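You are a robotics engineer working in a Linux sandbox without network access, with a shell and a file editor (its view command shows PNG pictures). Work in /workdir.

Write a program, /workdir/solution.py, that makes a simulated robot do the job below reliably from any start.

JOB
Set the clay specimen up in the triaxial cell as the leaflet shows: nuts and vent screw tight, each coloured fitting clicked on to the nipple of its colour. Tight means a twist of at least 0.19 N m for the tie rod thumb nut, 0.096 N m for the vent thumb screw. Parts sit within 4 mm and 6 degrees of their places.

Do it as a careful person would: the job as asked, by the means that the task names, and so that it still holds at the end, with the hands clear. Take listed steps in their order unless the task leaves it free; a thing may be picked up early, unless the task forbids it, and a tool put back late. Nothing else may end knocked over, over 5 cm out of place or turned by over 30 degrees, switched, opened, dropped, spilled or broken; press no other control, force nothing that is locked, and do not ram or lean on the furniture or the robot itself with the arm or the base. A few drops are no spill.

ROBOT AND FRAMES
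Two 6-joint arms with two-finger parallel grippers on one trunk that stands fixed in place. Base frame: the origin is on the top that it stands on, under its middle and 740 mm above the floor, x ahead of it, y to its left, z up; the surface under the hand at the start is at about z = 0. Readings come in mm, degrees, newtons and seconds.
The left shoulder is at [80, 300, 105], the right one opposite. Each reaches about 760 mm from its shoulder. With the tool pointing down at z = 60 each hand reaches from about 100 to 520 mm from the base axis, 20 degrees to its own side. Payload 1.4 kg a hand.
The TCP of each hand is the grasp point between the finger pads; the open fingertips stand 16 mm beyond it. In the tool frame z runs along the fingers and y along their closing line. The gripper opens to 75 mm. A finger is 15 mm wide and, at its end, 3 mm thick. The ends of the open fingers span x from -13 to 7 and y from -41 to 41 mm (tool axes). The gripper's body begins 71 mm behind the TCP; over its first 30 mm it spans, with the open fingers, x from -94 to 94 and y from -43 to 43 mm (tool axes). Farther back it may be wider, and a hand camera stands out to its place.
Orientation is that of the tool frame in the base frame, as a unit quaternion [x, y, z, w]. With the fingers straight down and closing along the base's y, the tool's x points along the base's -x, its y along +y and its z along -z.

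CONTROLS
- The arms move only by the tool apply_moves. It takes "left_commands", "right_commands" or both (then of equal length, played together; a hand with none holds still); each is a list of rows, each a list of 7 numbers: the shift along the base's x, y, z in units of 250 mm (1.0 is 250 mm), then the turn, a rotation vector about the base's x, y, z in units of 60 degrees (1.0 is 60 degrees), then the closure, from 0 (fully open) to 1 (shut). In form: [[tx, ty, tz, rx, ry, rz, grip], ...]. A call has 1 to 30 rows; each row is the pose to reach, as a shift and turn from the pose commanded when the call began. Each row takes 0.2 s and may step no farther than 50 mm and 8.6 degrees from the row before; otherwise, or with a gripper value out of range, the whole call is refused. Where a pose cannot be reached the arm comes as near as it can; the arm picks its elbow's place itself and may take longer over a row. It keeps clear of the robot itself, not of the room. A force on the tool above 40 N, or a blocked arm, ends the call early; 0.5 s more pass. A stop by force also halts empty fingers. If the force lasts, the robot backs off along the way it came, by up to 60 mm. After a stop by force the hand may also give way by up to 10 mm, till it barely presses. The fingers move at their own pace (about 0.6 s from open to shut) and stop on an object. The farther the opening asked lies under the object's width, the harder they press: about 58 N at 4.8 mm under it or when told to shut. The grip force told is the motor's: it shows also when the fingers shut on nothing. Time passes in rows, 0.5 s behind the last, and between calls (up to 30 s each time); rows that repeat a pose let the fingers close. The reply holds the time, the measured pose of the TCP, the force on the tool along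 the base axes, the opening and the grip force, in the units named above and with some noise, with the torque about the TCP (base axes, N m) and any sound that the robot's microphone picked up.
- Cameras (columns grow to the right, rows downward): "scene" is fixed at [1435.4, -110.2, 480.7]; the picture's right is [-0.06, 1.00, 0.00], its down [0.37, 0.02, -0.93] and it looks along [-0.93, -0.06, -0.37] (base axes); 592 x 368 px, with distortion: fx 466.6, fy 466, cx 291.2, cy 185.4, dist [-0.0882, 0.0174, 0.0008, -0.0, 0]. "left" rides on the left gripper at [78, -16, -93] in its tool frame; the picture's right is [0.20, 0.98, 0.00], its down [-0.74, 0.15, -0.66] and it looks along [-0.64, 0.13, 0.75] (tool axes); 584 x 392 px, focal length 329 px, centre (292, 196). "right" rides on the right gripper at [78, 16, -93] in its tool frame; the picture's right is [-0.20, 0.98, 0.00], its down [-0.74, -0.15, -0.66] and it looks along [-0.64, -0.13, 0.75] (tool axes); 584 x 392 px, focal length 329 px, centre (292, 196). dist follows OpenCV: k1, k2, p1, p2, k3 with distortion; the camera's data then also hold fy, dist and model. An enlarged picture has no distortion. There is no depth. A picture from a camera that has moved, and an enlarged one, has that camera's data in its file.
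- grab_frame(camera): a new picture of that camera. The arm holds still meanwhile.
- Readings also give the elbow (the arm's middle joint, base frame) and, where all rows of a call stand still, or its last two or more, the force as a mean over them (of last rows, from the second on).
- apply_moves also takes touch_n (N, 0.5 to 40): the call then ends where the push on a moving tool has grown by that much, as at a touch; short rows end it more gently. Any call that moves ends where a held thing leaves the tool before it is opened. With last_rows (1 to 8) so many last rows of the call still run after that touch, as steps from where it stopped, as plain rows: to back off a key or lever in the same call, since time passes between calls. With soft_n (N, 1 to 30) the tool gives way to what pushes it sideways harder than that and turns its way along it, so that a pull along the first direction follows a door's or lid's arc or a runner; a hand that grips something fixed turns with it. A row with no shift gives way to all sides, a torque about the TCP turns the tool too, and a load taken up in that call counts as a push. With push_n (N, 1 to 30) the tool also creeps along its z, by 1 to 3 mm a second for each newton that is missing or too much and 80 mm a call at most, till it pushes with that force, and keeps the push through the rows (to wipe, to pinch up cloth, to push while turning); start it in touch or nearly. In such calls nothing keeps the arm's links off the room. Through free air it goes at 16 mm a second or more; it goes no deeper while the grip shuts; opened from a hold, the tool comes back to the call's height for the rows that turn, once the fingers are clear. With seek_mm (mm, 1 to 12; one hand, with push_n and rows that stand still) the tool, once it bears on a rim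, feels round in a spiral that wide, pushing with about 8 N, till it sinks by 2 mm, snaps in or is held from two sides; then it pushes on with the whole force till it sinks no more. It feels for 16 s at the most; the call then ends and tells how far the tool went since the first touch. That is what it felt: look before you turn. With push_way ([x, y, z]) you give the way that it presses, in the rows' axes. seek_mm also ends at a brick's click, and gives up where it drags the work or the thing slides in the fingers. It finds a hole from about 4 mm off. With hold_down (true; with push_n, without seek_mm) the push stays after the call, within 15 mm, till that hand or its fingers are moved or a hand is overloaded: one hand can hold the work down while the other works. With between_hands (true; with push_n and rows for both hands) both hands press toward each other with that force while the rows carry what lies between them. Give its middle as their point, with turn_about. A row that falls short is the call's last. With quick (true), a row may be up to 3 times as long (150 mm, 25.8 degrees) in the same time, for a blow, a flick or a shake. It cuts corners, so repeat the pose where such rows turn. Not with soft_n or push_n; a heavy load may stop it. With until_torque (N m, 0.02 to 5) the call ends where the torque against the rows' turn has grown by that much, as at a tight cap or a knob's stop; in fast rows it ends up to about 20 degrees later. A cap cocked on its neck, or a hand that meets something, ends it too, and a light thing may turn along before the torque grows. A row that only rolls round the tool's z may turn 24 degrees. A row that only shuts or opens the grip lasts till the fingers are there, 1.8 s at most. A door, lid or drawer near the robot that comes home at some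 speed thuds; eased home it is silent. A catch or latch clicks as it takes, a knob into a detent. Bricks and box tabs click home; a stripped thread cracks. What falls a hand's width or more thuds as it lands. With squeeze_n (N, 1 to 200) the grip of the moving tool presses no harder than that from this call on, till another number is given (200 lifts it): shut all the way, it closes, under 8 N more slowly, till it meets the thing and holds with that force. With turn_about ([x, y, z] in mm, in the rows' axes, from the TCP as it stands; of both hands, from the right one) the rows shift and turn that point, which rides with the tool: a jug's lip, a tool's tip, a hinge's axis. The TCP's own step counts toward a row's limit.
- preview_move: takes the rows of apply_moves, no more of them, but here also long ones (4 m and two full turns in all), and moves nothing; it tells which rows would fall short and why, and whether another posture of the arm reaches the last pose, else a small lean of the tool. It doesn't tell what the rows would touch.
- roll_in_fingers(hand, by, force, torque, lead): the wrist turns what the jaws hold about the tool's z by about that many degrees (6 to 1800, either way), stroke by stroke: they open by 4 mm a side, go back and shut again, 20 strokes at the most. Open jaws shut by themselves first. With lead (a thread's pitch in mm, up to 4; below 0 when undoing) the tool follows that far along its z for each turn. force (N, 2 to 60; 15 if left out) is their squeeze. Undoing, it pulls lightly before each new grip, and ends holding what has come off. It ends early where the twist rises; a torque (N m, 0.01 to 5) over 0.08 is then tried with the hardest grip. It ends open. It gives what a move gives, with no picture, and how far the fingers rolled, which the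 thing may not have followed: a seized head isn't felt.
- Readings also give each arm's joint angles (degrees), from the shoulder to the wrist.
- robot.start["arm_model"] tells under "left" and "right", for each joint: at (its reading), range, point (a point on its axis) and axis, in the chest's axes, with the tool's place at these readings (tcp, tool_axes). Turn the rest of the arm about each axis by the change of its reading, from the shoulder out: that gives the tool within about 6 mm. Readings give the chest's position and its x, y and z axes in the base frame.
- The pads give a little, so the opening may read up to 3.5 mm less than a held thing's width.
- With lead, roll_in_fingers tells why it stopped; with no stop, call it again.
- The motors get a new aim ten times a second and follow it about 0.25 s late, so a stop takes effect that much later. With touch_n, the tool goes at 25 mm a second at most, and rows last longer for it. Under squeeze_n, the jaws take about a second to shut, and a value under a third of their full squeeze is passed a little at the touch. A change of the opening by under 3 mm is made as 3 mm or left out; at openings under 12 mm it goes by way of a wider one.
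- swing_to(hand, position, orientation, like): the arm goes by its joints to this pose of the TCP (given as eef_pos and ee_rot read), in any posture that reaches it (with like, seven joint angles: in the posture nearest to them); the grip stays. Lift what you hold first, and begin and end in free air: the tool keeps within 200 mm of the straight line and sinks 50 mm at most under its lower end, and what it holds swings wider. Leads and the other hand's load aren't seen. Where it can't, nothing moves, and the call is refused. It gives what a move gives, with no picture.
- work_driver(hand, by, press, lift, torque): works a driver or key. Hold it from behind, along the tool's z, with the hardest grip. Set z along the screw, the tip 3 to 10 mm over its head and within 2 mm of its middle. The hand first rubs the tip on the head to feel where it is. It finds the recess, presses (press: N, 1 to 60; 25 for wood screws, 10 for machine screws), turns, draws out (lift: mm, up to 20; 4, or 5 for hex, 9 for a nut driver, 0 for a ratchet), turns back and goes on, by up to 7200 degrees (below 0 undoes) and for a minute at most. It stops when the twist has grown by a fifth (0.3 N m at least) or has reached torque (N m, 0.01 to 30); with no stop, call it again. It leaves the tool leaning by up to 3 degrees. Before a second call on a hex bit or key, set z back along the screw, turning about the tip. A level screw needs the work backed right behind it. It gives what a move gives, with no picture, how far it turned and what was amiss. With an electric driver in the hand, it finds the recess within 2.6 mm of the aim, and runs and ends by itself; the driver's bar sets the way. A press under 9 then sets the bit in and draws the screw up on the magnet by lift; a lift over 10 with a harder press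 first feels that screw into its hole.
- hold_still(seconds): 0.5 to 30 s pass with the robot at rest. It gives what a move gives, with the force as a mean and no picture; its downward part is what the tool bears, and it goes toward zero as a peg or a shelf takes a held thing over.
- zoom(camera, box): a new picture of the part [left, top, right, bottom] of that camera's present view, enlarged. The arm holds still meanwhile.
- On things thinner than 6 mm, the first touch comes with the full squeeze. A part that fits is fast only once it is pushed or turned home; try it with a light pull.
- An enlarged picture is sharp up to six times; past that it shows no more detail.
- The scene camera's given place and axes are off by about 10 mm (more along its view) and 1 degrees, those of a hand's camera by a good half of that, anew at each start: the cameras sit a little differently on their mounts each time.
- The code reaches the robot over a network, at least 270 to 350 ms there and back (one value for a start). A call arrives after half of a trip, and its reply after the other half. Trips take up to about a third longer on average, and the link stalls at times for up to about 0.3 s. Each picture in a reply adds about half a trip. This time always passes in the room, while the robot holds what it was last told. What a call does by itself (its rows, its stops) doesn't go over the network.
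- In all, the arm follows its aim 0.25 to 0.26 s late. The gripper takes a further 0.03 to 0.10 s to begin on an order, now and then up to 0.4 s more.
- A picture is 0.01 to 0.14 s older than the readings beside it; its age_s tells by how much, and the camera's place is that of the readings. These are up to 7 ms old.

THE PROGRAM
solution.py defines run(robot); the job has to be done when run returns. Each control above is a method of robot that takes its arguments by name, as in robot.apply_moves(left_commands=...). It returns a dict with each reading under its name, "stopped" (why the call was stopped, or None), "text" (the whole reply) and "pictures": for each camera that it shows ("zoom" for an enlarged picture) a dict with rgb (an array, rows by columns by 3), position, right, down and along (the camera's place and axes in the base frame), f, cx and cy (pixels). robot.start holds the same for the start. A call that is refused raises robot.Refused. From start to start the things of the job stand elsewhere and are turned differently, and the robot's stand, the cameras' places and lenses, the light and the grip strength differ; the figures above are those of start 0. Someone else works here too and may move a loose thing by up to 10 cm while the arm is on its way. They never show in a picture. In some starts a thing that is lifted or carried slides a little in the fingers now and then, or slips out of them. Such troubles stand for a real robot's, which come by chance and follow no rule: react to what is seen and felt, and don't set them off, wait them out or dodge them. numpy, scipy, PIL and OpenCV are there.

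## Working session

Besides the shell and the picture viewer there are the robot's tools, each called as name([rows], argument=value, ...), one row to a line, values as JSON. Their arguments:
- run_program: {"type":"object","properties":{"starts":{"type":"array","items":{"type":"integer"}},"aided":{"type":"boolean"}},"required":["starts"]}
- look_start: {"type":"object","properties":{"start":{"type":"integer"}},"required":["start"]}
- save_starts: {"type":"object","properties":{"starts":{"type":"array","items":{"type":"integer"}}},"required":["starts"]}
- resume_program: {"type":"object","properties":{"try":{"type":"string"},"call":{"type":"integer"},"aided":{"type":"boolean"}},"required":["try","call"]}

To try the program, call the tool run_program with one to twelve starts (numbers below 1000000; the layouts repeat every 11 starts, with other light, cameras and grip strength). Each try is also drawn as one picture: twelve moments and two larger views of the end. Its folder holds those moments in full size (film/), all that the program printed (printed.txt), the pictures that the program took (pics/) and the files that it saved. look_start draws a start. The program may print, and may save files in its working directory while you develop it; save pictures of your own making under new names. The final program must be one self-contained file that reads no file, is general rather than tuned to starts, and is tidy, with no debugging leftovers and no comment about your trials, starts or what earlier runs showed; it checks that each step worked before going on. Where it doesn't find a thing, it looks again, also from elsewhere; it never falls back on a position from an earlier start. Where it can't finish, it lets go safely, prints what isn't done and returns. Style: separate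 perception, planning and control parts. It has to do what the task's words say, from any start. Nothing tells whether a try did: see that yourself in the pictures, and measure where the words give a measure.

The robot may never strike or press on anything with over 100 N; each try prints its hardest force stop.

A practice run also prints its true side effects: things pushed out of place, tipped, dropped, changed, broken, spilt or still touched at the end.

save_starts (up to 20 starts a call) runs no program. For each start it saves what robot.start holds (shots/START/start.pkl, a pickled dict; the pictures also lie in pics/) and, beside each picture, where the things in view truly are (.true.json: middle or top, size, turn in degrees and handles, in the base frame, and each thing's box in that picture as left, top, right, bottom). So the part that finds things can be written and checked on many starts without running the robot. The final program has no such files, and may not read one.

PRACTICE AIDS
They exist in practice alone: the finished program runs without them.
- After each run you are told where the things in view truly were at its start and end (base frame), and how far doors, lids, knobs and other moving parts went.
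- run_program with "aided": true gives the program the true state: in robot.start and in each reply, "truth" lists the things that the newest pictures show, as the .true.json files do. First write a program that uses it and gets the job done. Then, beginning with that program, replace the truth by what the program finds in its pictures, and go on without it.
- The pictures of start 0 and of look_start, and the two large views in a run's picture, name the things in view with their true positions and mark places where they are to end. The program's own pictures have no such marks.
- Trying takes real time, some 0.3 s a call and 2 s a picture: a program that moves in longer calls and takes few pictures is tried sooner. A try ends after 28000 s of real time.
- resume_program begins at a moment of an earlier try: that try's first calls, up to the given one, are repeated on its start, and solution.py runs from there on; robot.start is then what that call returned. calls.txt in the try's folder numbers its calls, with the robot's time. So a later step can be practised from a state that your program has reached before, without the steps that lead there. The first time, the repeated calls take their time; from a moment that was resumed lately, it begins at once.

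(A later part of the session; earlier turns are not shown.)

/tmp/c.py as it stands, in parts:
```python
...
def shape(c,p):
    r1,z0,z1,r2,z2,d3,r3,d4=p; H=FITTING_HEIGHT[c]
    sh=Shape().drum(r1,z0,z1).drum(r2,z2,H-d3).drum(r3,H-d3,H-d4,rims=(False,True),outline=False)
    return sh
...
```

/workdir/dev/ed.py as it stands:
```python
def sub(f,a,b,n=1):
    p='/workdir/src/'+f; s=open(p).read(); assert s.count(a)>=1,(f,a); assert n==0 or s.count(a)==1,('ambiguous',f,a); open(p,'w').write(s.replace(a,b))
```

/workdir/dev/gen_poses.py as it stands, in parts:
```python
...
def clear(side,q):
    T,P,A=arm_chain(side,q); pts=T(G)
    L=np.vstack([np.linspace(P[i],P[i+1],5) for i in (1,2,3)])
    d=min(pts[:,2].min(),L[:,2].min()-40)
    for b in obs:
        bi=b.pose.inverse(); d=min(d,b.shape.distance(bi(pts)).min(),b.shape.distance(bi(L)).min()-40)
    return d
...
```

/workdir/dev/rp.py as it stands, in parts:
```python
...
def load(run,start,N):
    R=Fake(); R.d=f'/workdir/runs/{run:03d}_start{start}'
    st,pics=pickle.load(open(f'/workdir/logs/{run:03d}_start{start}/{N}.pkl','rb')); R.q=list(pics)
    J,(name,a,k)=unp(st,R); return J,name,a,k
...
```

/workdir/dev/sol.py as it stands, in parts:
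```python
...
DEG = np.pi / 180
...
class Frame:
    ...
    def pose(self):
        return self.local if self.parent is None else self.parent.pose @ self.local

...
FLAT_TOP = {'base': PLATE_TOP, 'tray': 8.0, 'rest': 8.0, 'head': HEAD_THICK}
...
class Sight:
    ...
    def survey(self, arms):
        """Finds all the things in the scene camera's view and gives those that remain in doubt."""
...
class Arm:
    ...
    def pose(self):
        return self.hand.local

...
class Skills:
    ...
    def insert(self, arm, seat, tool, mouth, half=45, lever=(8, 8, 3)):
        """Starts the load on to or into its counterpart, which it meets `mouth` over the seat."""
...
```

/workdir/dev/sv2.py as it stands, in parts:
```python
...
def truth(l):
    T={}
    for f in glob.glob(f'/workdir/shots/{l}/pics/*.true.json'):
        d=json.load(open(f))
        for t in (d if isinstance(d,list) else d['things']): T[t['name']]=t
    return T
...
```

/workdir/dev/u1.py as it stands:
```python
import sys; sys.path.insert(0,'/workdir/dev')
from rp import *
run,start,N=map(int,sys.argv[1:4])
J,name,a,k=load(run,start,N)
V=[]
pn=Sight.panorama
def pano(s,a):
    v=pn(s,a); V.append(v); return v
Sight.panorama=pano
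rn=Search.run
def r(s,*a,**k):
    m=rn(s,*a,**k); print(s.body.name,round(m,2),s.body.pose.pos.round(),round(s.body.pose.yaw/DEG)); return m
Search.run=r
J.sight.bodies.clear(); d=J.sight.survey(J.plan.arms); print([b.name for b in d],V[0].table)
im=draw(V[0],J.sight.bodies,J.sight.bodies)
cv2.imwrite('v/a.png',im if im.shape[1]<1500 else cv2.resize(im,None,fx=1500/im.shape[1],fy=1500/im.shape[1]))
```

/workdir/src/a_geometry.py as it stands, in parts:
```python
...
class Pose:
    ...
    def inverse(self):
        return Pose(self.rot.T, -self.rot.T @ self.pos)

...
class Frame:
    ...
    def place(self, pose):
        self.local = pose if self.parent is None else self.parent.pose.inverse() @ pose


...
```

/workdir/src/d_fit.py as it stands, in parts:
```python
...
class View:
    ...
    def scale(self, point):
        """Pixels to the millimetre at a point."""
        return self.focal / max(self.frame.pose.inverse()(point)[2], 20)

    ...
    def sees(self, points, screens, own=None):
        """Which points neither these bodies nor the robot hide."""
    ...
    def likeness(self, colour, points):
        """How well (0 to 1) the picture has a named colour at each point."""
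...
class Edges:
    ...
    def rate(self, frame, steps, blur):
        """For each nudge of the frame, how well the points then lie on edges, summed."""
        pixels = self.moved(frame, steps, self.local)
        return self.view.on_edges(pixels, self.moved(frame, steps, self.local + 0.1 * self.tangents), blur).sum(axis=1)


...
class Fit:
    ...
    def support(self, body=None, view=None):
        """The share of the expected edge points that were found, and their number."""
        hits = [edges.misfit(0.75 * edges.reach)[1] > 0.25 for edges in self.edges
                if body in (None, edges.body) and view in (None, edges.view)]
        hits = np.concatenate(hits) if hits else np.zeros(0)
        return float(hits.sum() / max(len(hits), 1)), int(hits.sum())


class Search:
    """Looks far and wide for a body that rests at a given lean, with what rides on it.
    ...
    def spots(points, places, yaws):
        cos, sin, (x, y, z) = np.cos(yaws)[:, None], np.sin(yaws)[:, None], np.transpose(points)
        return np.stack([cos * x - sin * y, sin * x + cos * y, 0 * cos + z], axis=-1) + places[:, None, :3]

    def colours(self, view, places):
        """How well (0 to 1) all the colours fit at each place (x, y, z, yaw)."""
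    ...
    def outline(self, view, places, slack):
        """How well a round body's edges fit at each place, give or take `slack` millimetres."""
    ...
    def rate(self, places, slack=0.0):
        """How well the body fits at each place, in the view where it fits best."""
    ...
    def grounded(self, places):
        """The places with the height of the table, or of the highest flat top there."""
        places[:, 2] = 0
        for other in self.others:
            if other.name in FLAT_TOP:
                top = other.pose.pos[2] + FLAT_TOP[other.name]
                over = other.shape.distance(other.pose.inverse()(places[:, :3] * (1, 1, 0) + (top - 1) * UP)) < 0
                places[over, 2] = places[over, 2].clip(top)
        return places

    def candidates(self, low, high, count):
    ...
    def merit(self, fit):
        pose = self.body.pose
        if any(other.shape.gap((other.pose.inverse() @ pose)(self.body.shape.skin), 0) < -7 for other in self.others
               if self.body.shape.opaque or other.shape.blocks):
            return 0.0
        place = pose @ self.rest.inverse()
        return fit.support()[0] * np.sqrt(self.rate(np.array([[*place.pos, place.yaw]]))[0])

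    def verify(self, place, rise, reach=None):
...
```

```bash
cd /workdir; export OMP_NUM_THREADS=1; python3 dev/u1.py 62 120 1; cat src/h_arm.py
```

```text
head 0.73 [ 665. -378.   23.] 140
specimen 0.89 [645. -81.  -1.] 0
base 0.78 [ 392. -129.   -1.] 145
rest 0.92 [ 771. -218.    0.] 129
tray 0.71 [187.   7.   1.] 121
leaflet 0.61 [200.  54.   8.] -117
yellow 0.79 [451. 160.   0.] 0
red 0.65 [398. 207.   0.] 0
blue 0.82 [491.  76.   0.] 0
chamber 0.62 [ 544. -280.   -0.] 0
[] [169.82 194.06 182.9 ]


# =====================================================================================
# Control: one arm
# =====================================================================================
class Stopped(Trouble):
    """The robot ended a move early."""


class Arm:
    """Moves one arm to true poses and keeps the frames of its links and hand up to date.

    The joints are springs, so a force is made by aiming past the wanted posture.
    """
    PLAY = np.array([0.13, 0.05, 0.05, 0.05, 0.05, 0.05])
    STIFFNESS = np.array([80.0, 80, 80, 10, 10, 10]) * DEG
    FRICTION = np.array([0.15, 0.4, 0.15, 0.25, 0.25, 0.15])
    RELUCTANCE = np.array([1.0, 2.0, 1.3, 0.35, 0.35, 0.2])

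    def __init__(self, robot, side):
        self.robot, self.side = robot, side
        self.model = ArmModel(side)
        self.hand = Frame(Pose())
        self.camera, self.grasp = Frame(camera_mount(side), self.hand), Frame(Pose(), self.hand)
        self.fingers = [Body('finger', FINGERS[sign], Pose(), self.hand) for sign in FINGERS]
        self.palm = Body('palm', PALMS[side], Pose(), self.hand)
        self.links = [Body('link', shape, Pose()) for shape in LINKS]
        self.load, self.width, self.weight = None, 0.0, 0.0
        self.origin, self.first_grasp = None, None
        self.push, self.bias, self.slack = np.zeros(6), np.zeros(6), np.zeros(6)
        self.closure, self.joints, self.heard = 0.0, None, ''
        self.note(robot.start)
        self.aim, self.wanted, self.in_step = self.joints, self.posture, False

    def note(self, reply):
        """Takes in the readings of a reply."""
        def value(name):
            return np.array(reply[f'{self.side}_{name}'], float)

        self.read = Pose(Rotation.from_quat(value('ee_rot')).as_matrix(), value('eef_pos'))
        joints = np.delete(value('joint angles'), 2)
        rough = tool_pose(self.side, joints)
        slopes = tool_slopes(self.side, joints) / ArmModel.UNITS[:, None]
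        miss = np.r_[self.read.pos - rough.pos, turn_of(self.read.rot @ rough.rot.T) / DEG]
        joints += np.linalg.solve(slopes.T @ slopes + np.eye(6), slopes.T @ miss)
        if self.joints is not None:
            self.slack = np.clip(self.slack + (joints - self.joints) / self.PLAY, -1, 1)
        self.joints, self.text = joints, reply.get('text', '')
        self.heard += ''.join(line for line in self.text.splitlines() if line.startswith('heard'))
        self.torque, self.opening = value('ft_torque'), float(value('gripper_width'))
        for finger, sign in zip(self.fingers, FINGERS):
            finger.local = Pose(None, (0, sign * self.opening / 2, 0))
        self.locate()

    def locate(self):
        self.factors = self.model.factors(self.joints, self.slack, self.weight, self.push)
        self.posture = self.model.true_joints(self.joints, self.factors)
        self.hand.local, points, _ = self.model.chain(self.posture)
        for link, start, end in zip(self.links, points[1:], points[2:]):
            link.local = Pose(rot_of(turn_between(UP, end - start)), start)

    def forget(self):
        """Drops the last picture's correction of the hand's frame."""
        self.model.trim = Pose()
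        self.locate()

    def believe(self):
        """Keeps the correction that a fit made to the hand's frame, for the moves nearby."""
        self.model.trim = Pose()
        self.model.trim = self.model.chain(self.posture)[0].inverse() @ self.pose

    @property
    def pose(self):
        return self.hand.local

    @property
    def held(self):
        """The load's pose in the tool's frame."""
        return self.grasp.local @ self.load.local

    @property
    def point(self):
        """The load's foot, or else the pads' lower corner, in the tool's frame."""
        return self.held(HOLDS[self.load.name].at) if self.load else CORNER

    def call(self, control, **arguments):
        try:
            reply = control(**arguments)
        except self.robot.Refused as refusal:
            raise Trouble(f'the robot refused a move ({refusal})') from refusal
        self.note(reply)
        return reply

    def play(self, aims, closures=None, **options):
        """Plays joint aims as rows."""
        closures = [self.closure] * len(aims) if closures is None else closures
        for first in range(0, len(aims), 30):
            start, rows = tool_pose(self.side, self.aim), []
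            for joints, self.closure in zip(aims[first:first + 30], closures[first:]):
                pose = tool_pose(self.side, joints)
                rows.append([*((pose.pos - start.pos) / 250), *(turn_of(pose.rot @ start.rot.T) / (60 * DEG)),
                             self.closure])
            reply = self.call(self.robot.apply_moves, **{self.side + '_commands': rows}, **options)
            self.aim = joints
            stopped = reply.get('stopped') or 'out of reach' in self.text and 'a pose was out of reach'
            if stopped:
                self.aim, self.wanted, self.in_step = self.joints, self.posture, False
                self.push, self.bias = np.zeros(6), np.zeros(6)
                self.pause(1.0)
                raise Stopped(stopped)
            self.feel_load()

    def pause(self, seconds):
        self.call(self.robot.hold_still, seconds=seconds)
        self.feel_load()

    def feel_load(self):
        """A load that has slipped out has to be looked for, beginning on the table under the hand."""
        if self.load and self.opening < self.width - min(3, self.width / 2):
            body = self.part_with(None)
            body.place(upright(body.middle * (1, 1, 0), body.pose.yaw))
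            body.lost = True
            raise Trouble(f'the {body.name} slipped out of the fingers')

    def paced(self, aims, pace):
        """Rows about `pace` millimetres apart that lead from the present aim through the given ones."""
        way = [self.aim]
        for joints in aims:
            way += list(np.linspace(way[-1], joints, 2 + int(np.abs(joints - way[-1]).max() / 1.5))[1:])
        poses = [tool_pose(self.side, joints) for joints in way]
        marks = np.cumsum([0] + [max(distance, 5.5 * angle) + 1e-9 for distance, angle in map(apart, poses, poses[1:])])
        places = np.linspace(0, marks[-1], 2 + int(marks[-1] / pace))[1:]
        return list(np.transpose([np.interp(places, marks, column) for column in np.transpose(way)]))

    def resync(self):
        """After a stop the robot's aim is unknown; a swing in free air sets it anew."""
        if not self.in_step:
            pose = tool_pose(self.side, self.joints)
            self.aim, self.in_step = self.joints, True
            self.call(self.robot.swing_to, hand=self.side, position=pose.pos.tolist(),
                      orientation=Rotation.from_matrix(pose.rot).as_quat().tolist(),
                      like=np.insert(self.joints, 2, 0).tolist())

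    def aim_for(self, posture):
        """The aim at which the arm stands in a true posture, bearing its load and its push."""
        middle = self.held(self.load.shape.middle) if self.load else CORNER
        burden = levers(self.side, posture, middle)[:, 2] * 9.81 * self.weight
        return self.model.reading(posture, self.weight, self.push) + (burden + self.push) / self.STIFFNESS + self.bias

    def posture_for(self, pose):
        """The true posture for a pose. Where that is too far off, the tool leans outward a little."""
        crosswise = unit(np.cross(pose.pos - arm_root(self.side), UP))
        for lean in range(13):
            posture = self.model.solve(pose.turned(lean * DEG * crosswise, pose(self.point)))
            if self.model.room(posture) > -4:
                return posture
        raise Trouble(f'the {self.side} arm does not reach that far')

    def postures(self, poses):
        return [self.posture_for(pose) for pose in poses]

    def follow(self, postures, pace, hold=0):
        """Goes through true postures, ending a little past the last to make up for friction."""
        self.bias, self.push, self.wanted = np.zeros(6), np.zeros(6), postures[-1]
        aims = [self.aim_for(posture) for posture in postures]
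        self.bias = self.FRICTION * np.clip(aims[-1] - (aims[-2] if len(aims) > 1 else self.aim), -1, 1)
        rows = self.paced(aims[:-1] + [aims[-1] + self.bias], pace)
        self.play(rows + rows[-1:] * hold)

    def line(self, pose, pace=12.0, hold=0):
        """Moves the tool in a straight line."""
        distance, angle = apart(self.pose, pose)
        shares = np.linspace(0, 1, 2 + int(max(distance, 5 * angle) / 10))[1:]
        self.follow(self.postures([between(self.pose, pose, share) for share in shares]), pace, hold)

    def steer(self, pose, height=0.4, lever=(8, 8, 3), point=None):
        """One step to a pose, leaning against the error that friction left in the last step.

        An error in height counts `height` times, and a turn by its `lever` in millimetres.
        """
        point = self.point if point is None else point
        wanted, weights = self.model.chain(self.wanted)[0], np.r_[1, 1, height, lever]
        miss = weights * np.r_[wanted(point) - self.pose(point), turn_of(wanted.rot @ self.pose.rot.T)]
        slopes = weights[:, None] * tool_slopes(self.side, self.posture, point)
        step = np.linalg.solve(slopes.T @ slopes + np.diag(self.RELUCTANCE ** 2), slopes.T @ miss)
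        self.bias, self.wanted = np.clip(self.bias + 0.6 * step, -2, 2), self.posture_for(pose)
        self.play(self.paced([self.aim_for(self.wanted)], 10))

    def miss(self, pose):
        return pose(self.point) - self.pose(self.point)

    def settle(self, pose, within=0.8, tries=5, **weights):
        """Steers to a pose a few millimetres off and tells how far from it the arm stays."""
        for _ in range(tries):
            if norm(self.miss(pose) * (1, 1, 0.6)) < within:
                break
            self.steer(pose, **weights)
        return norm(self.miss(pose))

    def pressing(self, pose, force):
        """The aim at which the tool, if it is held up in this pose, presses down with this force."""
        self.wanted = self.posture_for(pose)
        self.push = -force * levers(self.side, self.wanted, self.point)[:, 2]
        return self.aim_for(self.wanted)

    def press(self, pose, force, hold=1):
        self.bias = np.zeros(6)
        rows = self.paced([self.pressing(pose, force)], 12)
        self.play(rows + rows[-1:] * hold)

    def grip(self, opening, squeeze=FULL_SQUEEZE, hold=3):
        self.closure = closure_for(opening)
        self.play([self.aim] * hold, squeeze_n=squeeze)

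    def take(self, body, point):
        """Notes that the fingers have shut on a body at this point."""
        self.origin = Bed(body.pose) if body.tipped else Seat(body.pose)
        self.origin.attach(body.parent)
        forward = unit(np.cross(self.pose.rot[:, 1], body.pose.axis))
        self.grasp.place(Pose(np.c_[forward, np.cross(body.pose.axis, forward), body.pose.axis], point))
        body.attach(self.grasp)
        seen = self.grasp.local
        squared = rot_of(turn_between(seen.rot[:, 1], (0, 1, 0))) @ seen.rot
        self.grasp.local = self.first_grasp = Pose(squared, seen.pos * (1, 0, 1))
        self.load, self.width, self.weight = body, self.opening, HOLDS[body.name].weight

    def part_with(self, parent):
        """Notes that the load now rests on a body, or on the table."""
        body, self.load, self.weight = self.load, None, 0.0
        body.attach(parent)
        return body


def closure_for(opening):
    return float(np.clip(1 - opening / FULL_OPENING, 0, 1))
```

```bash
cd /workdir; export OMP_NUM_THREADS=1; cat > /tmp/l1.py <<'E'
import sys; sys.path.insert(0,'/workdir/dev')
from rp import *
from sv2 import truth
run,start=map(int,sys.argv[1:3])
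J,name,a,k=load(run,start,1)
rn=Search.run
class Done(Exception): pass
def r(s,*a,**k):
    if s.body.name=='leaflet':
        t=next(t for k,t in truth(start%11).items() if 'leaflet' in k); yaw=next(v for k,v in t.items() if 'turn' in k)
        p=np.array([*t['centre'][:2],0,yaw*DEG]); m,loc=s.verify(p,0); p=np.array([[*loc.pos,loc.yaw]]); v=s.views[0]
        print('true',p.round(1),m,'col',s.colours(v,p),'out',s.outline(v,p,3),s.outline(v,p,16),s.outline(v,p,10))
        for c,pts in s.patches.items(): print(c,v.likeness(c,s.spots(pts,p,p[:,3])).round(1))
        for c,pts in s.patches.items(): print(c,v.sees(s.spots(pts,p,p[:,3])[0],s.others)*1)
        C=s.candidates(*a[:2],6); print(np.c_[C,s.colours(v,C),s.outline(v,C,3),[s.verify(c,0)[0] for c in C]].round(2))
        raise Done
    return rn(s,*a,**k)
Search.run=r
J.sight.bodies.clear()
try: J.sight.survey(J.plan.arms)
except Done: pass
E
python3 /tmp/l1.py 62 120; python3 /tmp/l1.py 65 353
```

```text
Traceback (most recent call last):
  File "/tmp/l1.py", line 20, in <module>
    try: J.sight.survey(J.plan.arms)
         ~~~~~~~~~~~~~~^^^^^^^^^^^^^
  File "/workdir/dev/sol.py", line 1020, in survey
    if Search([view], family, self.bodies + ARM_FEET).run(*TABLE_AREA, rise) < FOUND:
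       ~~~~~~~~~~~~~~~~~~~~~~~~~~~~~~~~~~~~~~~~~~~~~~~~~~^^^^^^^^^^^^^^^^^^^
  File "/tmp/l1.py", line 10, in r
    t=next(t for k,t in truth(start%11).items() if 'leaflet' in k); yaw=next(v for k,v in t.items() if 'turn' in k)
                                                                        ~~~~^^^^^^^^^^^^^^^^^^^^^^^^^^^^^^^^^^^^^^^
StopIteration
Traceback (most recent call last):
  File "/tmp/l1.py", line 20, in <module>
    try: J.sight.survey(J.plan.arms)
         ~~~~~~~~~~~~~~^^^^^^^^^^^^^
  File "/workdir/dev/sol.py", line 1020, in survey
    if Search([view], family, self.bodies + ARM_FEET).run(*TABLE_AREA, rise) < FOUND:
       ~~~~~~~~~~~~~~~~~~~~~~~~~~~~~~~~~~~~~~~~~~~~~~~~~~^^^^^^^^^^^^^^^^^^^
  File "/tmp/l1.py", line 10, in r
    t=next(t for k,t in truth(start%11).items() if 'leaflet' in k); yaw=next(v for k,v in t.items() if 'turn' in k)
StopIteration
```

```bash
cd /workdir; export OMP_NUM_THREADS=1; sed -i "s/if 'turn' in k)/if 'turn' in k or 'yaw' in k)/" /tmp/l1.py; python3 /tmp/l1.py 62 120; python3 /tmp/l1.py 65 353
```

```text
true [[ 463.8 -534.4   -0.     2.2]] 0.5552858494900905 col [0.61] out [0.19] [0.6] [0.46]
paper [[0.7 0.9 0.  1.  0.  1.  1.  1.  1.  0.6 0.  0.9 0.8 0.7 1.  1.  0.1 0.6 0.8 0.9 1. ]]
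table [[0.5 0.5 0.5 0.4 0.3 0.  0.7 0.7 0.6 0.6]]
paper [1 1 1 1 1 1 1 1 1 1 1 1 1 1 1 1 1 1 1 1 1]
table [1 1 1 1 1 1 1 1 1 1]
[[ 199.47   58.61    8.      4.23    0.42    0.24    0.61]
 [ 212.34   85.92    8.      4.29    0.45    0.24    0.53]
 [ 463.58 -534.5     0.      2.18    0.59    0.21    0.56]
 [ 215.6   219.69    0.      4.45    0.4     0.05    0.49]
 [ 555.35 -375.56    0.      4.21    0.48    0.05    0.23]
 [ 526.39  267.84    0.      5.51    0.61    0.09    0.26]]Traceback (most recent call last):
  File "/tmp/l1.py", line 20, in <module>
    try: J.sight.survey(J.plan.arms)
         ~~~~~~~~~~~~~~^^^^^^^^^^^^^
  File "/workdir/dev/sol.py", line 1020, in survey
    if Search([view], family, self.bodies + ARM_FEET).run(*TABLE_AREA, rise) < FOUND:
       ~~~~~~~~~~~~~~~~~~~~~~~~~~~~~~~~~~~~~~~~~~~~~~~~~~^^^^^^^^^^^^^^^^^^^
  File "/tmp/l1.py", line 10, in r
    t=next(t for k,t in truth(start%11).items() if 'leaflet' in k); yaw=next(v for k,v in t.items() if 'turn' in k or 'yaw' in k)
StopIteration
```

```bash
cd /workdir; export OMP_NUM_THREADS=1; cat > /tmp/l2.py <<'E'
import sys; sys.path.insert(0,'/workdir/dev')
from rp import *
rn=Search.run; mt=Search.merit
class Done(Exception): pass
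def m2(s,fit):
    m=mt(s,fit)
    if s.body.name=='leaflet' and m>0.3: print('  ',s.body.pose.pos.round(),round(s.body.pose.yaw/DEG),round(m,2),np.round(fit.support(),2))
    return m
Search.merit=m2
def r(s,*a,**k):
    m=rn(s,*a,**k)
    if s.body.name=='leaflet': raise Done
    return m
Search.run=r
for run,start in((62,120),(65,353),(65,354),(65,357)):
    J,name,a,k=load(run,start,1); print(start)
    J.sight.bodies.clear()
    try: J.sight.survey(J.plan.arms)
    except Done: pass
E
python3 /tmp/l2.py | uniq | head -60
```

```text
120
   [202.  57.   8.] -117 0.61 [ 0.96 71.  ]
   [215.  85.   8.] -117 0.53 [ 0.89 71.  ]
   [ 464. -534.   -0.] 125 0.56 [  0.72 257.  ]
   [204.  62.   8.] -117 0.6 [ 0.95 71.  ]
   [223. 100.   8.] -117 0.54 [ 0.85 68.  ]
   [ 464. -534.    0.] 125 0.57 [  0.72 257.  ]
   [236. 206.   0.] -117 0.49 [ 0.76 50.  ]
   [189.  33.   8.] -117 0.57 [ 1. 68.]
   [ 467. -537.    0.] 124 0.59 [  0.73 259.  ]
   [174.   2.   8.] -117 0.56 [ 1. 62.]
   [133.   1.   0.] -117 0.55 [ 0.98 59.  ]
   [229. 193.  -0.] -117 0.47 [ 0.77 53.  ]
   [200.  54.   8.] -117 0.61 [ 0.97 71.  ]
   [ 464. -534.   -0.] 125 0.56 [  0.71 254.  ]
   [219.  92.   8.] -117 0.53 [ 0.86 69.  ]
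   [242. 218.  -0.] -117 0.46 [ 0.72 47.  ]
   [ 467. -537.    0.] 124 0.58 [  0.73 256.  ]
   [235. 204.   0.] -117 0.44 [ 0.75 50.  ]
   [176.   6.   8.] -117 0.56 [ 1. 63.]
   [140.  13.  -0.] -117 0.52 [ 0.98 62.  ]
   [ 514. -606.   -0.] 124 0.45 [  0.66 166.  ]
   [ 464. -534.   -0.] 125 0.55 [  0.71 251.  ]
   [229. 191.  -0.] -117 0.47 [ 0.77 53.  ]
353
   [ 440. -522.    0.] 127 0.56 [  0.77 229.  ]
   [ 358. -628.   -0.] -144 0.4 [  0.84 153.  ]
   [ 440. -522.    0.] 127 0.56 [  0.76 228.  ]
   [ 358. -628.   -0.] -144 0.38 [  0.83 152.  ]
   [ 440. -522.    0.] 127 0.56 [  0.76 228.  ]
   [ 358. -628.   -0.] -144 0.4 [  0.86 158.  ]
   [320. -17.  -0.] 145 0.36 [  0.49 179.  ]
   [ 790. -514.    0.] -94 0.32 [ 0.51 36.  ]
354
   [ 438. -531.    0.] 131 0.85 [  0.93 350.  ]
   [ 438. -531.    0.] 131 0.84 [  0.93 349.  ]
   [626. 154.   0.] -43 0.35 [  0.5 153. ]
   [ 377. -460.    0.] 131 0.5 [  0.68 231.  ]
357
   [ 386. -525.   -0.] 136 0.8 [  0.89 315.  ]
```

```bash
cd /workdir; export OMP_NUM_THREADS=1; cat > /tmp/e4.py <<'E'
import sys; sys.path.insert(0,'/workdir/dev')
from ed import sub
sub('d_fit.py',"""        place = pose @ self.rest.inverse()
        return fit.support()[0] * np.sqrt(self.rate(np.array([[*place.pos, place.yaw]]))[0])
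""","""        place, (share, count) = pose @ self.rest.inverse(), fit.support()
        enough = 0.6 * self.body.shape.extent * min(view.scale(self.body.middle) for view in self.views)
        return share * min(1, count / enough) * np.sqrt(self.rate(np.array([[*place.pos, place.yaw]]))[0])
""")
sub('d_fit.py',"""            if other.name in FLAT_TOP:
                top""","""            if other.name in FLAT_TOP and not self.body.shape.blocks:
                top""")
E
python3 /tmp/e4.py; python3 dev/build.py; timeout 570 python3 dev/sv2.py 0 1 062_start120 065_start353 062_start221; cat src/a_geometry.py | sed -n 1,140p
```

```text
120 22s [-3.  1.]   
353 28s [-3.  3.] ['leaflet'] leaflet:0.43 
221 21s [-2.  2.] ['chamber'] chamber:0.46 
"""Sets a clay specimen up in a triaxial cell with a two-armed robot."""
from contextlib import suppress
from functools import cached_property
from typing import NamedTuple

import cv2
import numpy as np
from scipy.spatial import ConvexHull
from scipy.spatial.transform import Rotation

# =====================================================================================
# Geometry (millimetres; angles in radians unless a name or comment says degrees)
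# =====================================================================================
DEG = np.pi / 180
UP = np.array([0.0, 0.0, 1.0])


def rot_x(a):
    c, s = np.cos(a), np.sin(a)
    return np.array([[1, 0, 0], [0, c, -s], [0, s, c]])


def rot_y(a):
    c, s = np.cos(a), np.sin(a)
    return np.array([[c, 0, s], [0, 1, 0], [-s, 0, c]])


def rot_z(a):
    c, s = np.cos(a), np.sin(a)
    return np.array([[c, -s, 0], [s, c, 0], [0, 0, 1]])


def rot_of(vector):
    return cv2.Rodrigues(np.asarray(vector, float))[0]


def turn_of(rot):
    return Rotation.from_matrix(rot).as_rotvec()


def norm(v):
    return float(np.linalg.norm(v))


def unit(v):
    return np.asarray(v, float) / max(norm(v), 1e-12)


def wrap(angle, period=2 * np.pi):
    return (angle + period / 2) % period - period / 2


def heading(angle):
    return np.array([np.cos(angle), np.sin(angle), 0.0])


def bearing(v):
    return float(np.arctan2(v[1], v[0]))


def ring(radius, height, at=(0, 0), count=8):
    return [radius * heading(2 * np.pi * k / count) + (*at, height) for k in range(count)]


def column(foot, top):
    return np.outer(np.linspace(foot, top, 5), UP)


def grid(*axes):
    return np.stack(np.meshgrid(*axes, indexing='ij'), axis=-1).reshape(-1, len(axes)).astype(float)


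def turn_between(a, b):
    """The shortest turn that takes direction a to direction b."""
    axis = np.cross(a, b)
    return unit(axis) * np.arctan2(norm(axis), np.dot(a, b))


class Pose:
    """A rigid transform. a @ b chains two of them; a(points) maps points."""

    def __init__(self, rot=None, pos=(0, 0, 0)):
        self.rot = np.eye(3) if rot is None else np.array(rot, float)
        self.pos = np.array(pos, float)

    def __matmul__(self, other):
        return Pose(self.rot @ other.rot, self.rot @ other.pos + self.pos)

    def __call__(self, points):
        return np.asarray(points, float) @ self.rot.T + self.pos

    def inverse(self):
        return Pose(self.rot.T, -self.rot.T @ self.pos)

    def shifted(self, shift):
        return Pose(self.rot, self.pos + shift)

    def turned(self, turn, about):
        rot = rot_of(turn)
        return Pose(rot @ self.rot, rot @ (self.pos - about) + about)

    def nudged(self, step):
        """This pose after a small shift and turn (six numbers) along its own axes."""
        return self @ Pose(rot_of(step[3:]), step[:3])

    def step_to(self, other):
        """The six numbers by which this pose has to be nudged to become the other."""
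        between = self.inverse() @ other
        return np.r_[between.pos, turn_of(between.rot)]

    @property
    def axis(self):
        return self.rot[:, 2]

    @property
    def yaw(self):
        return bearing(self.rot[:, 0])

    @property
    def lean(self):
        return float(np.arccos(np.clip(self.rot[2, 2], -1, 1)))


def upright(pos, yaw=0.0):
    return Pose(rot_z(yaw), pos)


def between(a, b, share):
    """A pose on the straight way from a to b."""
    return Pose(rot_of(share * turn_of(b.rot @ a.rot.T)) @ a.rot, a.pos + share * (b.pos - a.pos))


def apart(a, b):
    """The distance and the angle in degrees between two poses."""
    return norm(a.pos - b.pos), norm(turn_of(a.rot @ b.rot.T)) / DEG


class Frame:
    """A pose that may ride on another frame and that a fit may change."""
```

```bash
cd /workdir; export OMP_NUM_THREADS=1; sed -n 140,334p src/a_geometry.py | grep -n -A48 '^class Body'; cat src/e_kin.py | sed -n 1,89p; sed -n '/^class ArmModel/,$p' src/f_hand.py
```

```text
163:class Body(Frame):
164-    """A shape in a place."""
165-
166-    def __init__(self, name, shape, local, parent=None):
167-        super().__init__(local, parent)
168-        self.name, self.shape = name, shape
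169-        self.home = Frame(local, parent)  # where it was at first, which counts if that is a holder
170-        self.lost = False
171-
172-    @property
173-    def middle(self):
174-        return self.pose(self.shape.middle)
175-
176-    @property
177-    def at_home(self):
178-        return not self.lost and norm(self.pose.pos - self.home.pose.pos) < 6
179-
180-    @property
181-    def tipped(self):
182-        return self.pose.lean > 60 * DEG
183-
184-    @property
185-    def footprint(self):
186-        """The point under its middle at the height of what it rests on."""
187-        return np.r_[self.middle[:2], self.pose(self.shape.skin)[:, 2].min()] if self.tipped else self.pose.pos
188-
189-    def family(self, bodies):
190-        """This body and those of the given ones that ride on it."""
191-        return [self] + [body for body in bodies if self in body.chain()[1:]]
192-
193-
194-class Trouble(Exception):
195-    """A step did not work out."""


# =====================================================================================
# The arms' kinematics (joint angles in degrees, without the unused third reading)
# =====================================================================================
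SIDE_SIGN = {'left': -1, 'right': 1}
JOINT_LOW = np.array([-148.0, -88, 2, -88, 2, -118])
JOINT_HIGH = np.array([173.0, 118, 175, 88, 178, 118])
POINTING_DOWN = np.diag([-1.0, 1, -1])
UPPER_ARM, FOREARM, WRIST_DROP = 264.0, np.array([245.0, 0, 60]), 74.0
WRIST_TO_TCP = np.array([-44.0, 0, -166.25])


def arm_root(side):
    return np.array([60.0, -300.0 * SIDE_SIGN[side], 105.0])


def arm_chain(side, joints):
    """The tool's pose, and a point on and the direction of each joint's axis."""
    sign, q = SIDE_SIGN[side], np.asarray(joints) * DEG
    r1 = rot_z(sign * q[0])
    r2 = r1 @ rot_y(q[1])
    r3 = r2 @ rot_y(q[2] - np.pi / 2)
    r4 = r3 @ rot_y(q[3] - np.pi / 2)
    r5 = r4 @ rot_x(-sign * (q[4] - np.pi / 2))
    r6 = r5 @ rot_z(-sign * q[5])
    shoulder = arm_root(side) + 20 * r1[:, 0]
    elbow = shoulder + UPPER_ARM * r2[:, 2]
    bend = elbow + r3 @ FOREARM
    wrist = bend - WRIST_DROP * r4[:, 2]
    points = np.array([arm_root(side), shoulder, elbow, bend, wrist, wrist])
    axes = np.array([sign * UP, r1[:, 1], r1[:, 1], r1[:, 1], -sign * r4[:, 0], -sign * r5[:, 2]])
    return Pose(r6 @ POINTING_DOWN, wrist + r6 @ WRIST_TO_TCP), points, axes


def tool_pose(side, joints):
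    return arm_chain(side, joints)[0]


def levers(side, joints, point=(0, 0, 0)):
    """For each joint, its torque per newton at a point of the tool's frame and per newton metre."""
    tool, points, axes = arm_chain(side, joints)
    return np.c_[np.cross(axes, tool(point) - points) / 1000, axes]


def tool_slopes(side, joints, point=(0, 0, 0)):
    """How a point of the tool's frame shifts and the tool turns for a degree of each joint."""
    return levers(side, joints, point).T * np.repeat((1000, 1), 3)[:, None] * DEG


def solve_joints(side, pose):
    """The joint angles, elbow up, for a pose of the tool; None where it is too far."""
    sign, r6 = SIDE_SIGN[side], pose.rot @ POINTING_DOWN
    wrist = pose.pos - r6 @ WRIST_TO_TCP - arm_root(side)
    swing = bearing(wrist)
    rest = rot_z(-swing) @ r6
    pitch = np.arctan2(rest[0, 2], rest[2, 2])
    out = np.hypot(wrist[0], wrist[1]) - 20 + WRIST_DROP * np.sin(pitch)
    up = wrist[2] + WRIST_DROP * np.cos(pitch)
    fore = norm(FOREARM)
    cosine = (out ** 2 + up ** 2 - UPPER_ARM ** 2 - fore ** 2) / (2 * UPPER_ARM * fore)
    if abs(cosine) > 1:
        return None
    fold = np.arccos(cosine)
    q2 = np.arctan2(out, up) - np.arctan2(fore * np.sin(fold), UPPER_ARM + fore * cosine)
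    q3 = fold + np.arctan2(FOREARM[2], FOREARM[0])
    return np.array([sign * swing, q2, q3, wrap(pitch + np.pi - q2 - q3),
                     np.pi / 2 + sign * np.arcsin(np.clip(rest[1, 2], -1, 1)),
                     -sign * np.arctan2(rest[1, 0], rest[1, 1])]) / DEG


def joint_room(joints):
    return float(min((joints - JOINT_LOW).min(), (JOINT_HIGH - joints).min()))


def aim(azimuth, tilt):
    """The tool turned `tilt` degrees from straight down towards `azimuth`, closing line level.

    The camera is on the side away from the azimuth; a negative tilt brings it on top.
    """
    return rot_z(azimuth * DEG) @ rot_y(-tilt * DEG) @ POINTING_DOWN


def camera_mount(side):
    """The hand camera's nominal pose in the tool's frame."""
    s = SIDE_SIGN[side]
    along = unit([-0.6428, -0.1315 * s, 0.7547])
    right = unit([-0.2004 * s, 0.9797, 0])
    return Pose(np.c_[right, np.cross(along, right), along], (78.0, 16.0 * s, -93.0))
class ArmModel:
    """Where the tool truly is for given joint readings, learnt from the hand camera's pictures.

    The unknowns come in sixes: the tool's seat on the wrist, the arm's seat on the table,
    the joints' zeros, their give under load and their play. The last three are a shift of
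    the tool that the joints make up between them.
    """
    MEAN = np.r_[np.zeros(18), 0, 0.045, 0.08, 0.33, 0.8, 0.3, 0.13, 0.01, 0.01, 0.02, 0.03, 0.02, 0, 0, 0]
    SIGMA = np.r_[0.8, 0.8, 0.8, 0.5, 0.5, 0.5, 4, 4, 2, 0.8, 0.8, 0.5, 1.5, 1.0, 1.5, 4.0, 2.5, 3.0,
                  1e-3, 0.02, 0.05, 0.1, 0.5, 0.3, 0.05, 0.02, 0.02, 0.03, 0.03, 0.03, 16, 12, 6]
    UNITS = np.array([1, 1, 1, DEG, DEG, DEG])
    SCATTER = spread(0.5, 0.09)
    STRAIGHTEST = 40.0

    def __init__(self, side):
        self.side = side
        self.adopt(self.MEAN)
        self.covariance = np.diag(self.SIGMA ** 2)
        self.samples = []

    def torques(self, joints, load=0.0):
        tool, points, axes = arm_chain(self.side, joints)
        masses = np.array([0, 1.2, 0.9, 0.45, 0.4, 0.6, load])
        middles = np.vstack([points[0], (points[1:4] + points[2:5]) / 2,
                             tool([(-44, 0, -160), (-44, 0, -85), (0, 0, 0)])])
        moments = np.array([masses[j:] @ (middles[j:] - points[j]) for j in range(6)])
        return 9.81e-3 * (moments[:, 0] * axes[:, 1] - moments[:, 1] * axes[:, 0])

    def shares(self, joints):
        """The joints' turns that shift the tool by a millimetre along each axis."""
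        lever = levers(self.side, joints)
        return lever @ np.linalg.inv(lever.T @ lever + 0.012 ** 2 * np.eye(6))[:, :3] / 1000 / DEG

    def adopt(self, values):
        foot = Pose(None, arm_root(self.side) * (1, 1, 0))
        self.values, self.zeros, self.give, self.shift = values, values[12:18], values[18:24], values[30:]
        self.tool_seat = Pose().nudged(values[:6] * self.UNITS)
        self.trim = Pose()
        self.arm_seat = foot.nudged(values[6:12] * self.UNITS) @ foot.inverse()
        stretched = np.array([0, 60, self.STRAIGHTEST, 30, 90, 0])
        self.elbow_limit = self.STRAIGHTEST + max(self.shares(stretched)[2] @ self.shift, -8)

    def factors(self, joints, slack=np.zeros(6), load=0.0, push=0.0):
        """How the true joint angles change with the unknowns."""
        return np.hstack([np.eye(6), np.diag(self.torques(joints, load) - push), -np.diag(slack), self.shares(joints)])

    def true_joints(self, joints, factors):
        return joints + factors @ self.values[12:]

    def predict(self, joints, factors):
        """The tool's true pose and how it changes, along its own axes, with the unknowns."""
        tool, points, axes = arm_chain(self.side, self.true_joints(joints, factors))
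        tool = tool @ self.tool_seat

        def turning(about, directions):
            return DEG * np.c_[np.cross(directions, tool.pos - about) @ tool.rot, directions @ tool.rot].T

        slopes = np.hstack([np.diag(self.UNITS), np.r_[tool.rot.T, np.zeros((3, 3))],
                            turning(arm_root(self.side) * (1, 1, 0), np.eye(3)), turning(points, axes) @ factors])
        return self.arm_seat @ tool, slopes

    def doubt(self, joints, factors):
        slopes = self.predict(joints, factors)[1]
        return slopes @ self.covariance @ slopes.T + self.SCATTER

    def learn(self, joints, factors, seen, information):
        """Adds a pose of the tool that a picture gave and estimates the unknowns again."""
        weight = np.linalg.solve(np.eye(6) + information @ self.SCATTER, information)
        self.samples.append((joints, factors, seen, weight))
        for _ in range(3):
            total, pull = np.diag(self.SIGMA ** -2.0), (self.MEAN - self.values) / self.SIGMA ** 2
            for joints, factors, seen, weight in self.samples:
                pose, slopes = self.predict(joints, factors)
                miss = pose.step_to(seen)
                if len(self.samples) > 4:
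                    weight = weight / (1 + miss @ weight @ miss / 25)
                total += slopes.T @ weight @ slopes
                pull += slopes.T @ weight @ miss
            self.covariance = np.linalg.inv(total)
            self.adopt(self.values + self.covariance @ pull)

    def chain(self, true):
        """The tool's pose and the joints' places and axes for true joint angles."""
        tool, points, axes = arm_chain(self.side, true)
        return self.arm_seat @ tool @ self.tool_seat @ self.trim, self.arm_seat(points), axes

    def solve(self, pose):
        """The true joint angles that give the tool this pose, or None."""
        return solve_joints(self.side, self.arm_seat.inverse() @ pose @ (self.tool_seat @ self.trim).inverse())

    def reading(self, true, load=0.0, push=0.0):
        """What the joints read, play aside, at these true angles."""
        joints = true - self.zeros
        for _ in range(20):
            miss = true - self.true_joints(joints, self.factors(joints, load=load, push=push))
            joints = joints + miss
            if np.abs(miss).max() < 0.01 or joints[2] < self.STRAIGHTEST - 6:
                break
        return joints

    def room(self, true):
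        """How many degrees a posture is from the joints' stops and from a straight elbow."""
        if true is None:
            return -90.0
        return min(joint_room(true), joint_room(true - self.zeros), true[2] - self.elbow_limit)
```

```bash
cd /workdir; cat dev/dry2.py; cat dev/ch1.py; cat dev/launch.py; cat dev/tracer.py
```

```text
"""kinematic dry run of the whole job with surveyed worlds: python3 dry2.py [starts]"""
import sys,pickle,time,traceback,glob; sys.path.insert(0,'/workdir/dev')
import sol
from sol import *
np.set_printoptions(precision=1,suppress=True,linewidth=170)
M=pickle.load(open('/workdir/dev/models.pkl','rb'))
class Rb:
    class Refused(Exception): pass
    def __init__(s,st): s.start=pickle.load(open(f'/workdir/shots/{st%11}/start.pkl','rb')); s.t=0; s.calls=0
J=None; V='-v' in sys.argv
def play(a,aims,closures=None,**o):
    if not len(aims): return
    k=3 if o.get('quick') else 1; P=[tool_pose(a.side,q) for q in [a.aim]+list(aims)]
    for p,q in zip(P,P[1:]):
        d,t=apart(p,q); assert d<=50*k and t<=8.6*k,('row',d,t)
    if closures: a.closure=closures[-1]
    a.aim=aims[-1]; a.robot.t+=len(aims)*.2+.9; a.robot.calls+=1
    a.joints=a.model.reading(a.wanted,a.weight,a.push); a.opening=75*(1-a.closure)
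    if a.opening<1: a.opening=a.width if a.load else HOLDS[J.tgt.name].width-1.5
    if 'until_torque' in o: a.joints=a.aim=aims[0]; a.locate(); a.wanted=a.posture; raise Stopped('torque')
    a.heard='snap'; a.torque=np.array([0,0,.3]); a.locate()
Arm.play=play; Arm.pause=lambda a,s:None; Arm.resync=lambda a:None
for n in('look','in_hand','place_hand'): setattr(Sight,n,lambda *a,**k:True)
def find_again(s,a,b): raise Trouble('find_again '+b.name)
Skills.find_again=find_again
def wrap_(cls,name,show):
    f=getattr(cls,name)
    def g(s,*a,**k):
        r=f(s,*a,**k); show(s,a,r); return r
    setattr(cls,name,g)
OUT=[]
def gs(r): return 'NONE' if r[1] is None else f'{r[0]:.2f} az{r[1].azimuth:.0f} t{r[1].tilt}'+(f' s{r[1].side}' if r[1].side else '')
wrap_(Planner,'grip',lambda s,a,r:OUT.append(gs(r)+(f' @{r[2].pose.pos[:2].round()}' if r[2] and not r[2].parent else '')))
wrap_(Planner,'slide',lambda s,a,r:OUT.append(gs(r)+(f' {a[1].pose.pos[:2].round()},{a[1].pose.yaw/DEG:.0f}->{r[2].pos[:2].round()},{r[2].yaw/DEG:.0f}' if r[2] else '')))
wrap_(Planner,'azimuth',lambda s,a,r:OUT.append(f'->az{r:.0f}'))
wrap_(Planner,'arc',lambda s,a,r:OUT.append(f'arc{r and tuple(map(int,r))}'))
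wrap_(Planner,'side_view',lambda s,a,r:OUT.append('EYE'+('none' if r is None else str(a[0].model.chain(r)[0].pos.round()) if V else '')))
wrap_(Planner,'hook',lambda s,a,r:OUT.append(f'hook{len(r[0])} tilt{np.arccos(-r[0][0].axis[2])/DEG:.0f} {r[1].pos[:2].round()},{r[1].yaw/DEG:.0f}'))
wrap_(Skills,'stand_aside',lambda s,a,r:OUT.append('aside'))
co=Skills.close_on
def close_on(s,a,g): s.tgt=g.body; return co(s,a,g)
Skills.close_on=close_on
st=Skills.straddle
def straddle(s,a,b): s.tgt=b; return st(s,a,b)
Skills.straddle=straddle
def setup(s):
    global J
    rb=Rb(s); J=Job(rb); W,cam,_=pickle.load(open(f'/workdir/dev/sw{s}.pkl','rb'))
    for b in W: b.shape=SHAPES[b.name]; b.home=Frame(b.local,b.parent); b.lost=False
    J.sight.bodies+=W+[Body('rods',SHAPES['rods'],Pose(),next(b for b in W if b.name=='base'))]
    for a in(J.left,J.right): a.model,a.camera.local=M[s,a.side]; a.locate(); a.wanted=a.posture
    J.plan.mark_table(); J.rest_home=J.plan.named('rest').pose; J.stand_aside(J.right); OUT.clear(); return J
if __name__=='__main__':
  for s in [int(x) for x in sys.argv[1:] if x[0]!='-'] or range(11,22):
    J=setup(s); T=time.process_time(); print('== layout',s%11)
    for name,*step in J.steps()[1:]:
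        t=time.process_time(); OUT.clear(); err=''
        try: step[0](*step[1:])
        except Trouble as e: err='!!! '+str(e)+' '+'>'.join(f'{f.name}' for f in traceback.extract_tb(e.__traceback__)[1:])
        except Exception: traceback.print_exc(); err='!!! crash'
        if V or err or '-p' in sys.argv: print(f'  {name}: {time.process_time()-t:.0f}s',*OUT,err,flush=True)
        if err: break
    else: J.withdraw()
    print('  cpu',round(time.process_time()-T),'sim',round(J.right.robot.t),'calls',J.right.robot.calls,flush=True)
def choose(job,steps,start):
    names=[s[0] for s in steps]; m=start//110
    if m==0: return steps[:names.index('setting the chamber aside')]
    if m==1: return steps[:1]+steps[4:names.index('the chamber')]
    if m==2: return steps[:1]+steps[names.index('the chamber'):]
    return steps
"""python3 launch.py [choose-file]: freezes sol.py + tracer.py and writes solution.py"""
import sys,os,shutil,time,subprocess
subprocess.run(['python3','/workdir/dev/build.py'])
d='/workdir/dev/frozen/'+time.strftime('%d%H%M%S'); os.makedirs(d)
for f in('sol.py','tracer.py'): shutil.copy('/workdir/dev/'+f,d)
ch=open(sys.argv[1]).read() if len(sys.argv)>1 else 'choose=None\n'
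open('/workdir/solution.py','w').write(f"import os; os.environ['OMP_NUM_THREADS']='1'\nimport sys; sys.path.insert(0,'{d}')\nimport tracer\nfrom sol import *\n{ch}\ndef run(robot): tracer.run(robot,choose)\n")
subprocess.run(['python3','-c','import solution'],cwd='/workdir'); print(d)
"""dev only: logs a run to /workdir/logs/<run>/ ; mode by start number"""
import fcntl,os,sys,re,time,pickle,traceback,io
import sol
from sol import *
np.set_printoptions(precision=1,suppress=True,linewidth=250)
RUN=os.path.basename(os.getcwd()); START=int(RUN.split('start')[-1]) if 'start' in RUN else 0
D='/workdir/logs/'+RUN; LOG=None; J=None; R=None; N=0
def log(*a):
    LOG.write(' '.join(map(str,a))+'\n'); LOG.flush()
class Proxy:
    def __init__(s,r): s.r,s.start,s.Refused,s.n,s.clock,s.pics,s.truth,s.last=r,r.start,r.Refused,0,0,[],None,None
    def __getattr__(s,name):
        f=getattr(s.r,name)
        def g(**k):
            try: rep=f(**k)
            except s.Refused as e: log('  REFUSED',name,e); raise
            s.n+=1; s.clock=rep.get('clock',s.clock)
            if rep.get('truth') and k.get('camera')=='scene': s.truth=rep['truth']
            if name in('zoom','grab_frame'): s.pics.append((s.n,{c:{a:b for a,b in p.items() if a!='rgb'} for c,p in rep['pictures'].items()}))
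            else:
                s.last=rep
                odd=[l for l in rep.get('text','').splitlines() if not l.startswith(('left_','right_','chest','clock','stops so','truth','left joints','right joints')) and l.strip()]
                if odd or rep.get('stopped'): log(f'  call{s.n} t{s.clock:.0f}',(' | '.join(odd) or rep.get('stopped')).replace('; the commanded pose is now the measured one','')[:260])
            return rep
        return g
class Pk(pickle.Pickler):
    def persistent_id(s,o):
        if o is R: return('robot',)
        if isinstance(o,Shape): return SID.get(id(o))
        if isinstance(o,np.ndarray) and o.ndim==3 and o.size>1e5: return('img',o.shape)
SID={id(v):(n,k) for n in('SHAPES','FINGERS','PALMS') for k,v in getattr(sol,n).items()}; SID.update({id(v):('LINKS',k) for k,v in enumerate(LINKS)})
def state(args):
    b=io.BytesIO(); Pk(b).dump((J,args)); return b.getvalue()
TN={'base':'cell base','disc':'disc','specimen':'specimen','pad':'pad','chamber':'chamber','head':'head','ram':'ram','nut':'nut','vent screw':'vent','red':'coupler','blue':'coupler','yellow':'sensor'}
def err(b):
    if not R.truth or b.name not in TN: return ''
    c=[np.array(t['centre'],float) for t in R.truth if TN[b.name] in t['name']]
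    h=[t['size'][2] for t in R.truth if TN[b.name] in t['name']]
    if not c: return ''
    p=b.pose((0,-27.5*(b.name=='base'),0)); e=min((p+b.pose.axis*z/2-x for x,z in zip(c,h)),key=norm)
    return f'E{e}'
def six(a,b):
    return f'{b.pos-a.pos}{turn_of(b.rot@a.rot.T)/DEG}'
MER=[]
bf=Sight.best_fit
def best_fit(*a):
    m=bf(*a); MER.append(m); return m
Sight.best_fit=staticmethod(best_fit)
DEPTH=0
def seeing(name):
    f=getattr(Sight,name)
    def g(s,*a,**k):
        global N,DEPTH
        if DEPTH: return f(s,*a,**k)
        N+=1; st=state((name,a,k)); R.pics.clear(); MER.clear(); arm=a[0] if a else None
        tgt=a[3] if name=='look' and len(a)>3 else a[1] if name=='search' else None
        before={x:x.pose for x in s.bodies}; h0=arm and arm.pose; g0=arm and arm.load and arm.held; t=time.process_time(); DEPTH+=1
        lock=open(f'/workdir/logs/lock{os.getpid()%3}','w')
        if name in('survey','search'): fcntl.flock(lock,fcntl.LOCK_EX)
        try: r=f(s,*a,**k)
        finally: lock.close(); DEPTH-=1; pickle.dump((st,list(R.pics)),open(f'{D}/{N}.pkl','wb'))
        o=f'  {name}#{N} c{R.n} {r if isinstance(r,(bool,np.bool_)) else ""} {np.round(MER,2).tolist()} {time.process_time()-t:.0f}s'
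        if name in('look','place_hand'): o+=' hand'+six(h0,arm.pose)
        if arm and arm.load: o+=f' grasp{arm.pose.rot@(arm.held.pos-g0.pos)}{arm.pose.rot@turn_of(arm.held.rot@g0.rot.T)/DEG}'+(err(arm.load) if name=='look' else '')
        if tgt: o+=f' {tgt.name}{tgt.pose.pos-before[tgt].pos}{wrap(tgt.pose.yaw-before[tgt].yaw)/DEG:.0f}'+err(tgt)
        if name=='survey': o+=' doubtful '+str([b.name for b in r])+' '+' '.join(b.name+err(b) for b in s.bodies if b.parent is None and b.name in TN)
        log(o); return r
    setattr(Sight,name,g)
for n in('look','in_hand','place_hand','search','survey'): seeing(n)
def after(cls,name,show):
    raw=cls.__dict__[name]; f=getattr(cls,name)
    def g(*a,**k):
        r=f(*a,**k); o=show(a,r)
        if o: log('  '+o)
        return r
    setattr(cls,name,staticmethod(g) if isinstance(raw,staticmethod) else g)
def gs(r): return 'NONE' if r[1] is None else f'{r[0]:.2f} az{r[1].azimuth:.0f} t{r[1].tilt}'
def force(arm): return np.array(R.last.get(arm.side+'_ft_force'))
TR=[]
def tr():
    o=' '.join(TR); TR.clear(); return o
def miss(arm):
    w=arm.model.chain(arm.wanted)[0]; return -arm.miss(w)
after(Arm,'steer',lambda a,r:TR.append('%.1f,%.1f,%.1f'%tuple(miss(a[0]))))
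after(Arm,'settle',lambda a,r:f'settle {r:.1f} '+tr()[-60:])
after(Arm,'grip',lambda a,r:a[1]==0 and f'shut {a[0].opening:.1f} miss{miss(a[0])} F{R.last[a[0].side+"_gripper_force"]}')
after(Arm,'press',lambda a,r:f'press {a[2]} miss{miss(a[0])} F{force(a[0])} tilt{np.arccos(-a[0].pose.axis[2])/DEG:.0f}/{np.arccos(-a[1].axis[2])/DEG:.0f} '+tr())
after(Sight,'centre_on_trunk',lambda a,r:None)
after(Sight,'learn_arm',lambda a,r:f'learnt {r} elbow {a[1].model.elbow_limit:.0f}')
after(Skills,'close_on',lambda a,r:f'close_on {a[2].body.name} az{a[2].azimuth:.0f} t{a[2].tilt} {r}')
after(Skills,'insert',lambda a,r:'insert '+tr())
after(Skills,'feel_for_hole',lambda a,r:f'FEEL {r} miss{miss(a[0])} after '+tr())
after(Skills,'descend',lambda a,r:'descend '+tr())
after(Skills,'stack',lambda a,r:'left '+tr())
after(Skills,'release',lambda a,r:f'released {r.name} at {r.pose.pos} off{r.pose.pos-a[1].pose.pos} t{R.clock:.0f}')
after(Skills,'travel',lambda a,r:f'at {a[1].side[0]}{a[1].pose.pos} miss{miss(a[1])} c{R.n} w{a[1].opening:.1f} '+tr())
after(Skills,'gauge',lambda a,r:f'z {a[2].pose.pos[2]:.2f}')
after(Skills,'tighten',lambda a,r:f'TIGHT {r}')
after(Skills,'put_back',lambda a,r:'PUT BACK')
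after(Sight,'learn_mount',lambda a,r:f'mount {r} '+six(camera_mount(a[0].side),a[0].camera.local))
after(Planner,'slide',lambda a,r:'slide '+gs(r)+(f' {a[2].pose.pos[:2]},{a[2].pose.yaw/DEG:.0f}->{r[2].pos[:2]},{r[2].yaw/DEG:.0f}' if r[2] else ''))
after(Planner,'arc',lambda a,r:f'arc {r and tuple(map(int,r))}')
g0_=Arm.grip
def grip(s,o,*a,**k):
    if sys._getframe(1).f_code.co_name=='tighten' and o: log(f'  twist {s.torque[2]:.2f} miss{miss(s)} az{bearing(ahead(s.pose))/DEG:.0f}')
    return g0_(s,o,*a,**k)
Arm.grip=grip
def carry_out(s,step,*a):
    def f(*a):
        log(f'## {step.__name__}{a} try{s.failures} t{R.clock:.0f} c{R.n} real{time.time()-T0:.0f}')
        open(f'{D}/step{R.n}.pkl','wb').write(state(None))
        try: return step(*a)
        except Trouble as e: log('  !!!',e,'>'.join(f.name for f in traceback.extract_tb(e.__traceback__)[1:] if f.name!='g'),tr()); raise
        except Exception: log('  !!! CRASH',traceback.format_exc()[-900:]); raise
    return co(s,f,*a)
co=Job.carry_out; Job.carry_out=carry_out
ini=Job.__init__
def init(s,r):
    global J
    ini(s,r); J=s
Job.__init__=init
def run(robot,choose=None):
    global LOG,R,T0
    os.makedirs(D,exist_ok=True); LOG=open(D+'/log.txt','w'); R=Proxy(robot); T0=time.time()
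    if choose:
        st=Job.steps; Job.steps=lambda s:choose(s,st(s),START)
    try: sol.run(R)
    except Exception: log(traceback.format_exc()); print('crash')
    log(f'## end t{R.clock:.0f} c{R.n} real{time.time()-T0:.0f} cpu{time.process_time():.0f}')
```

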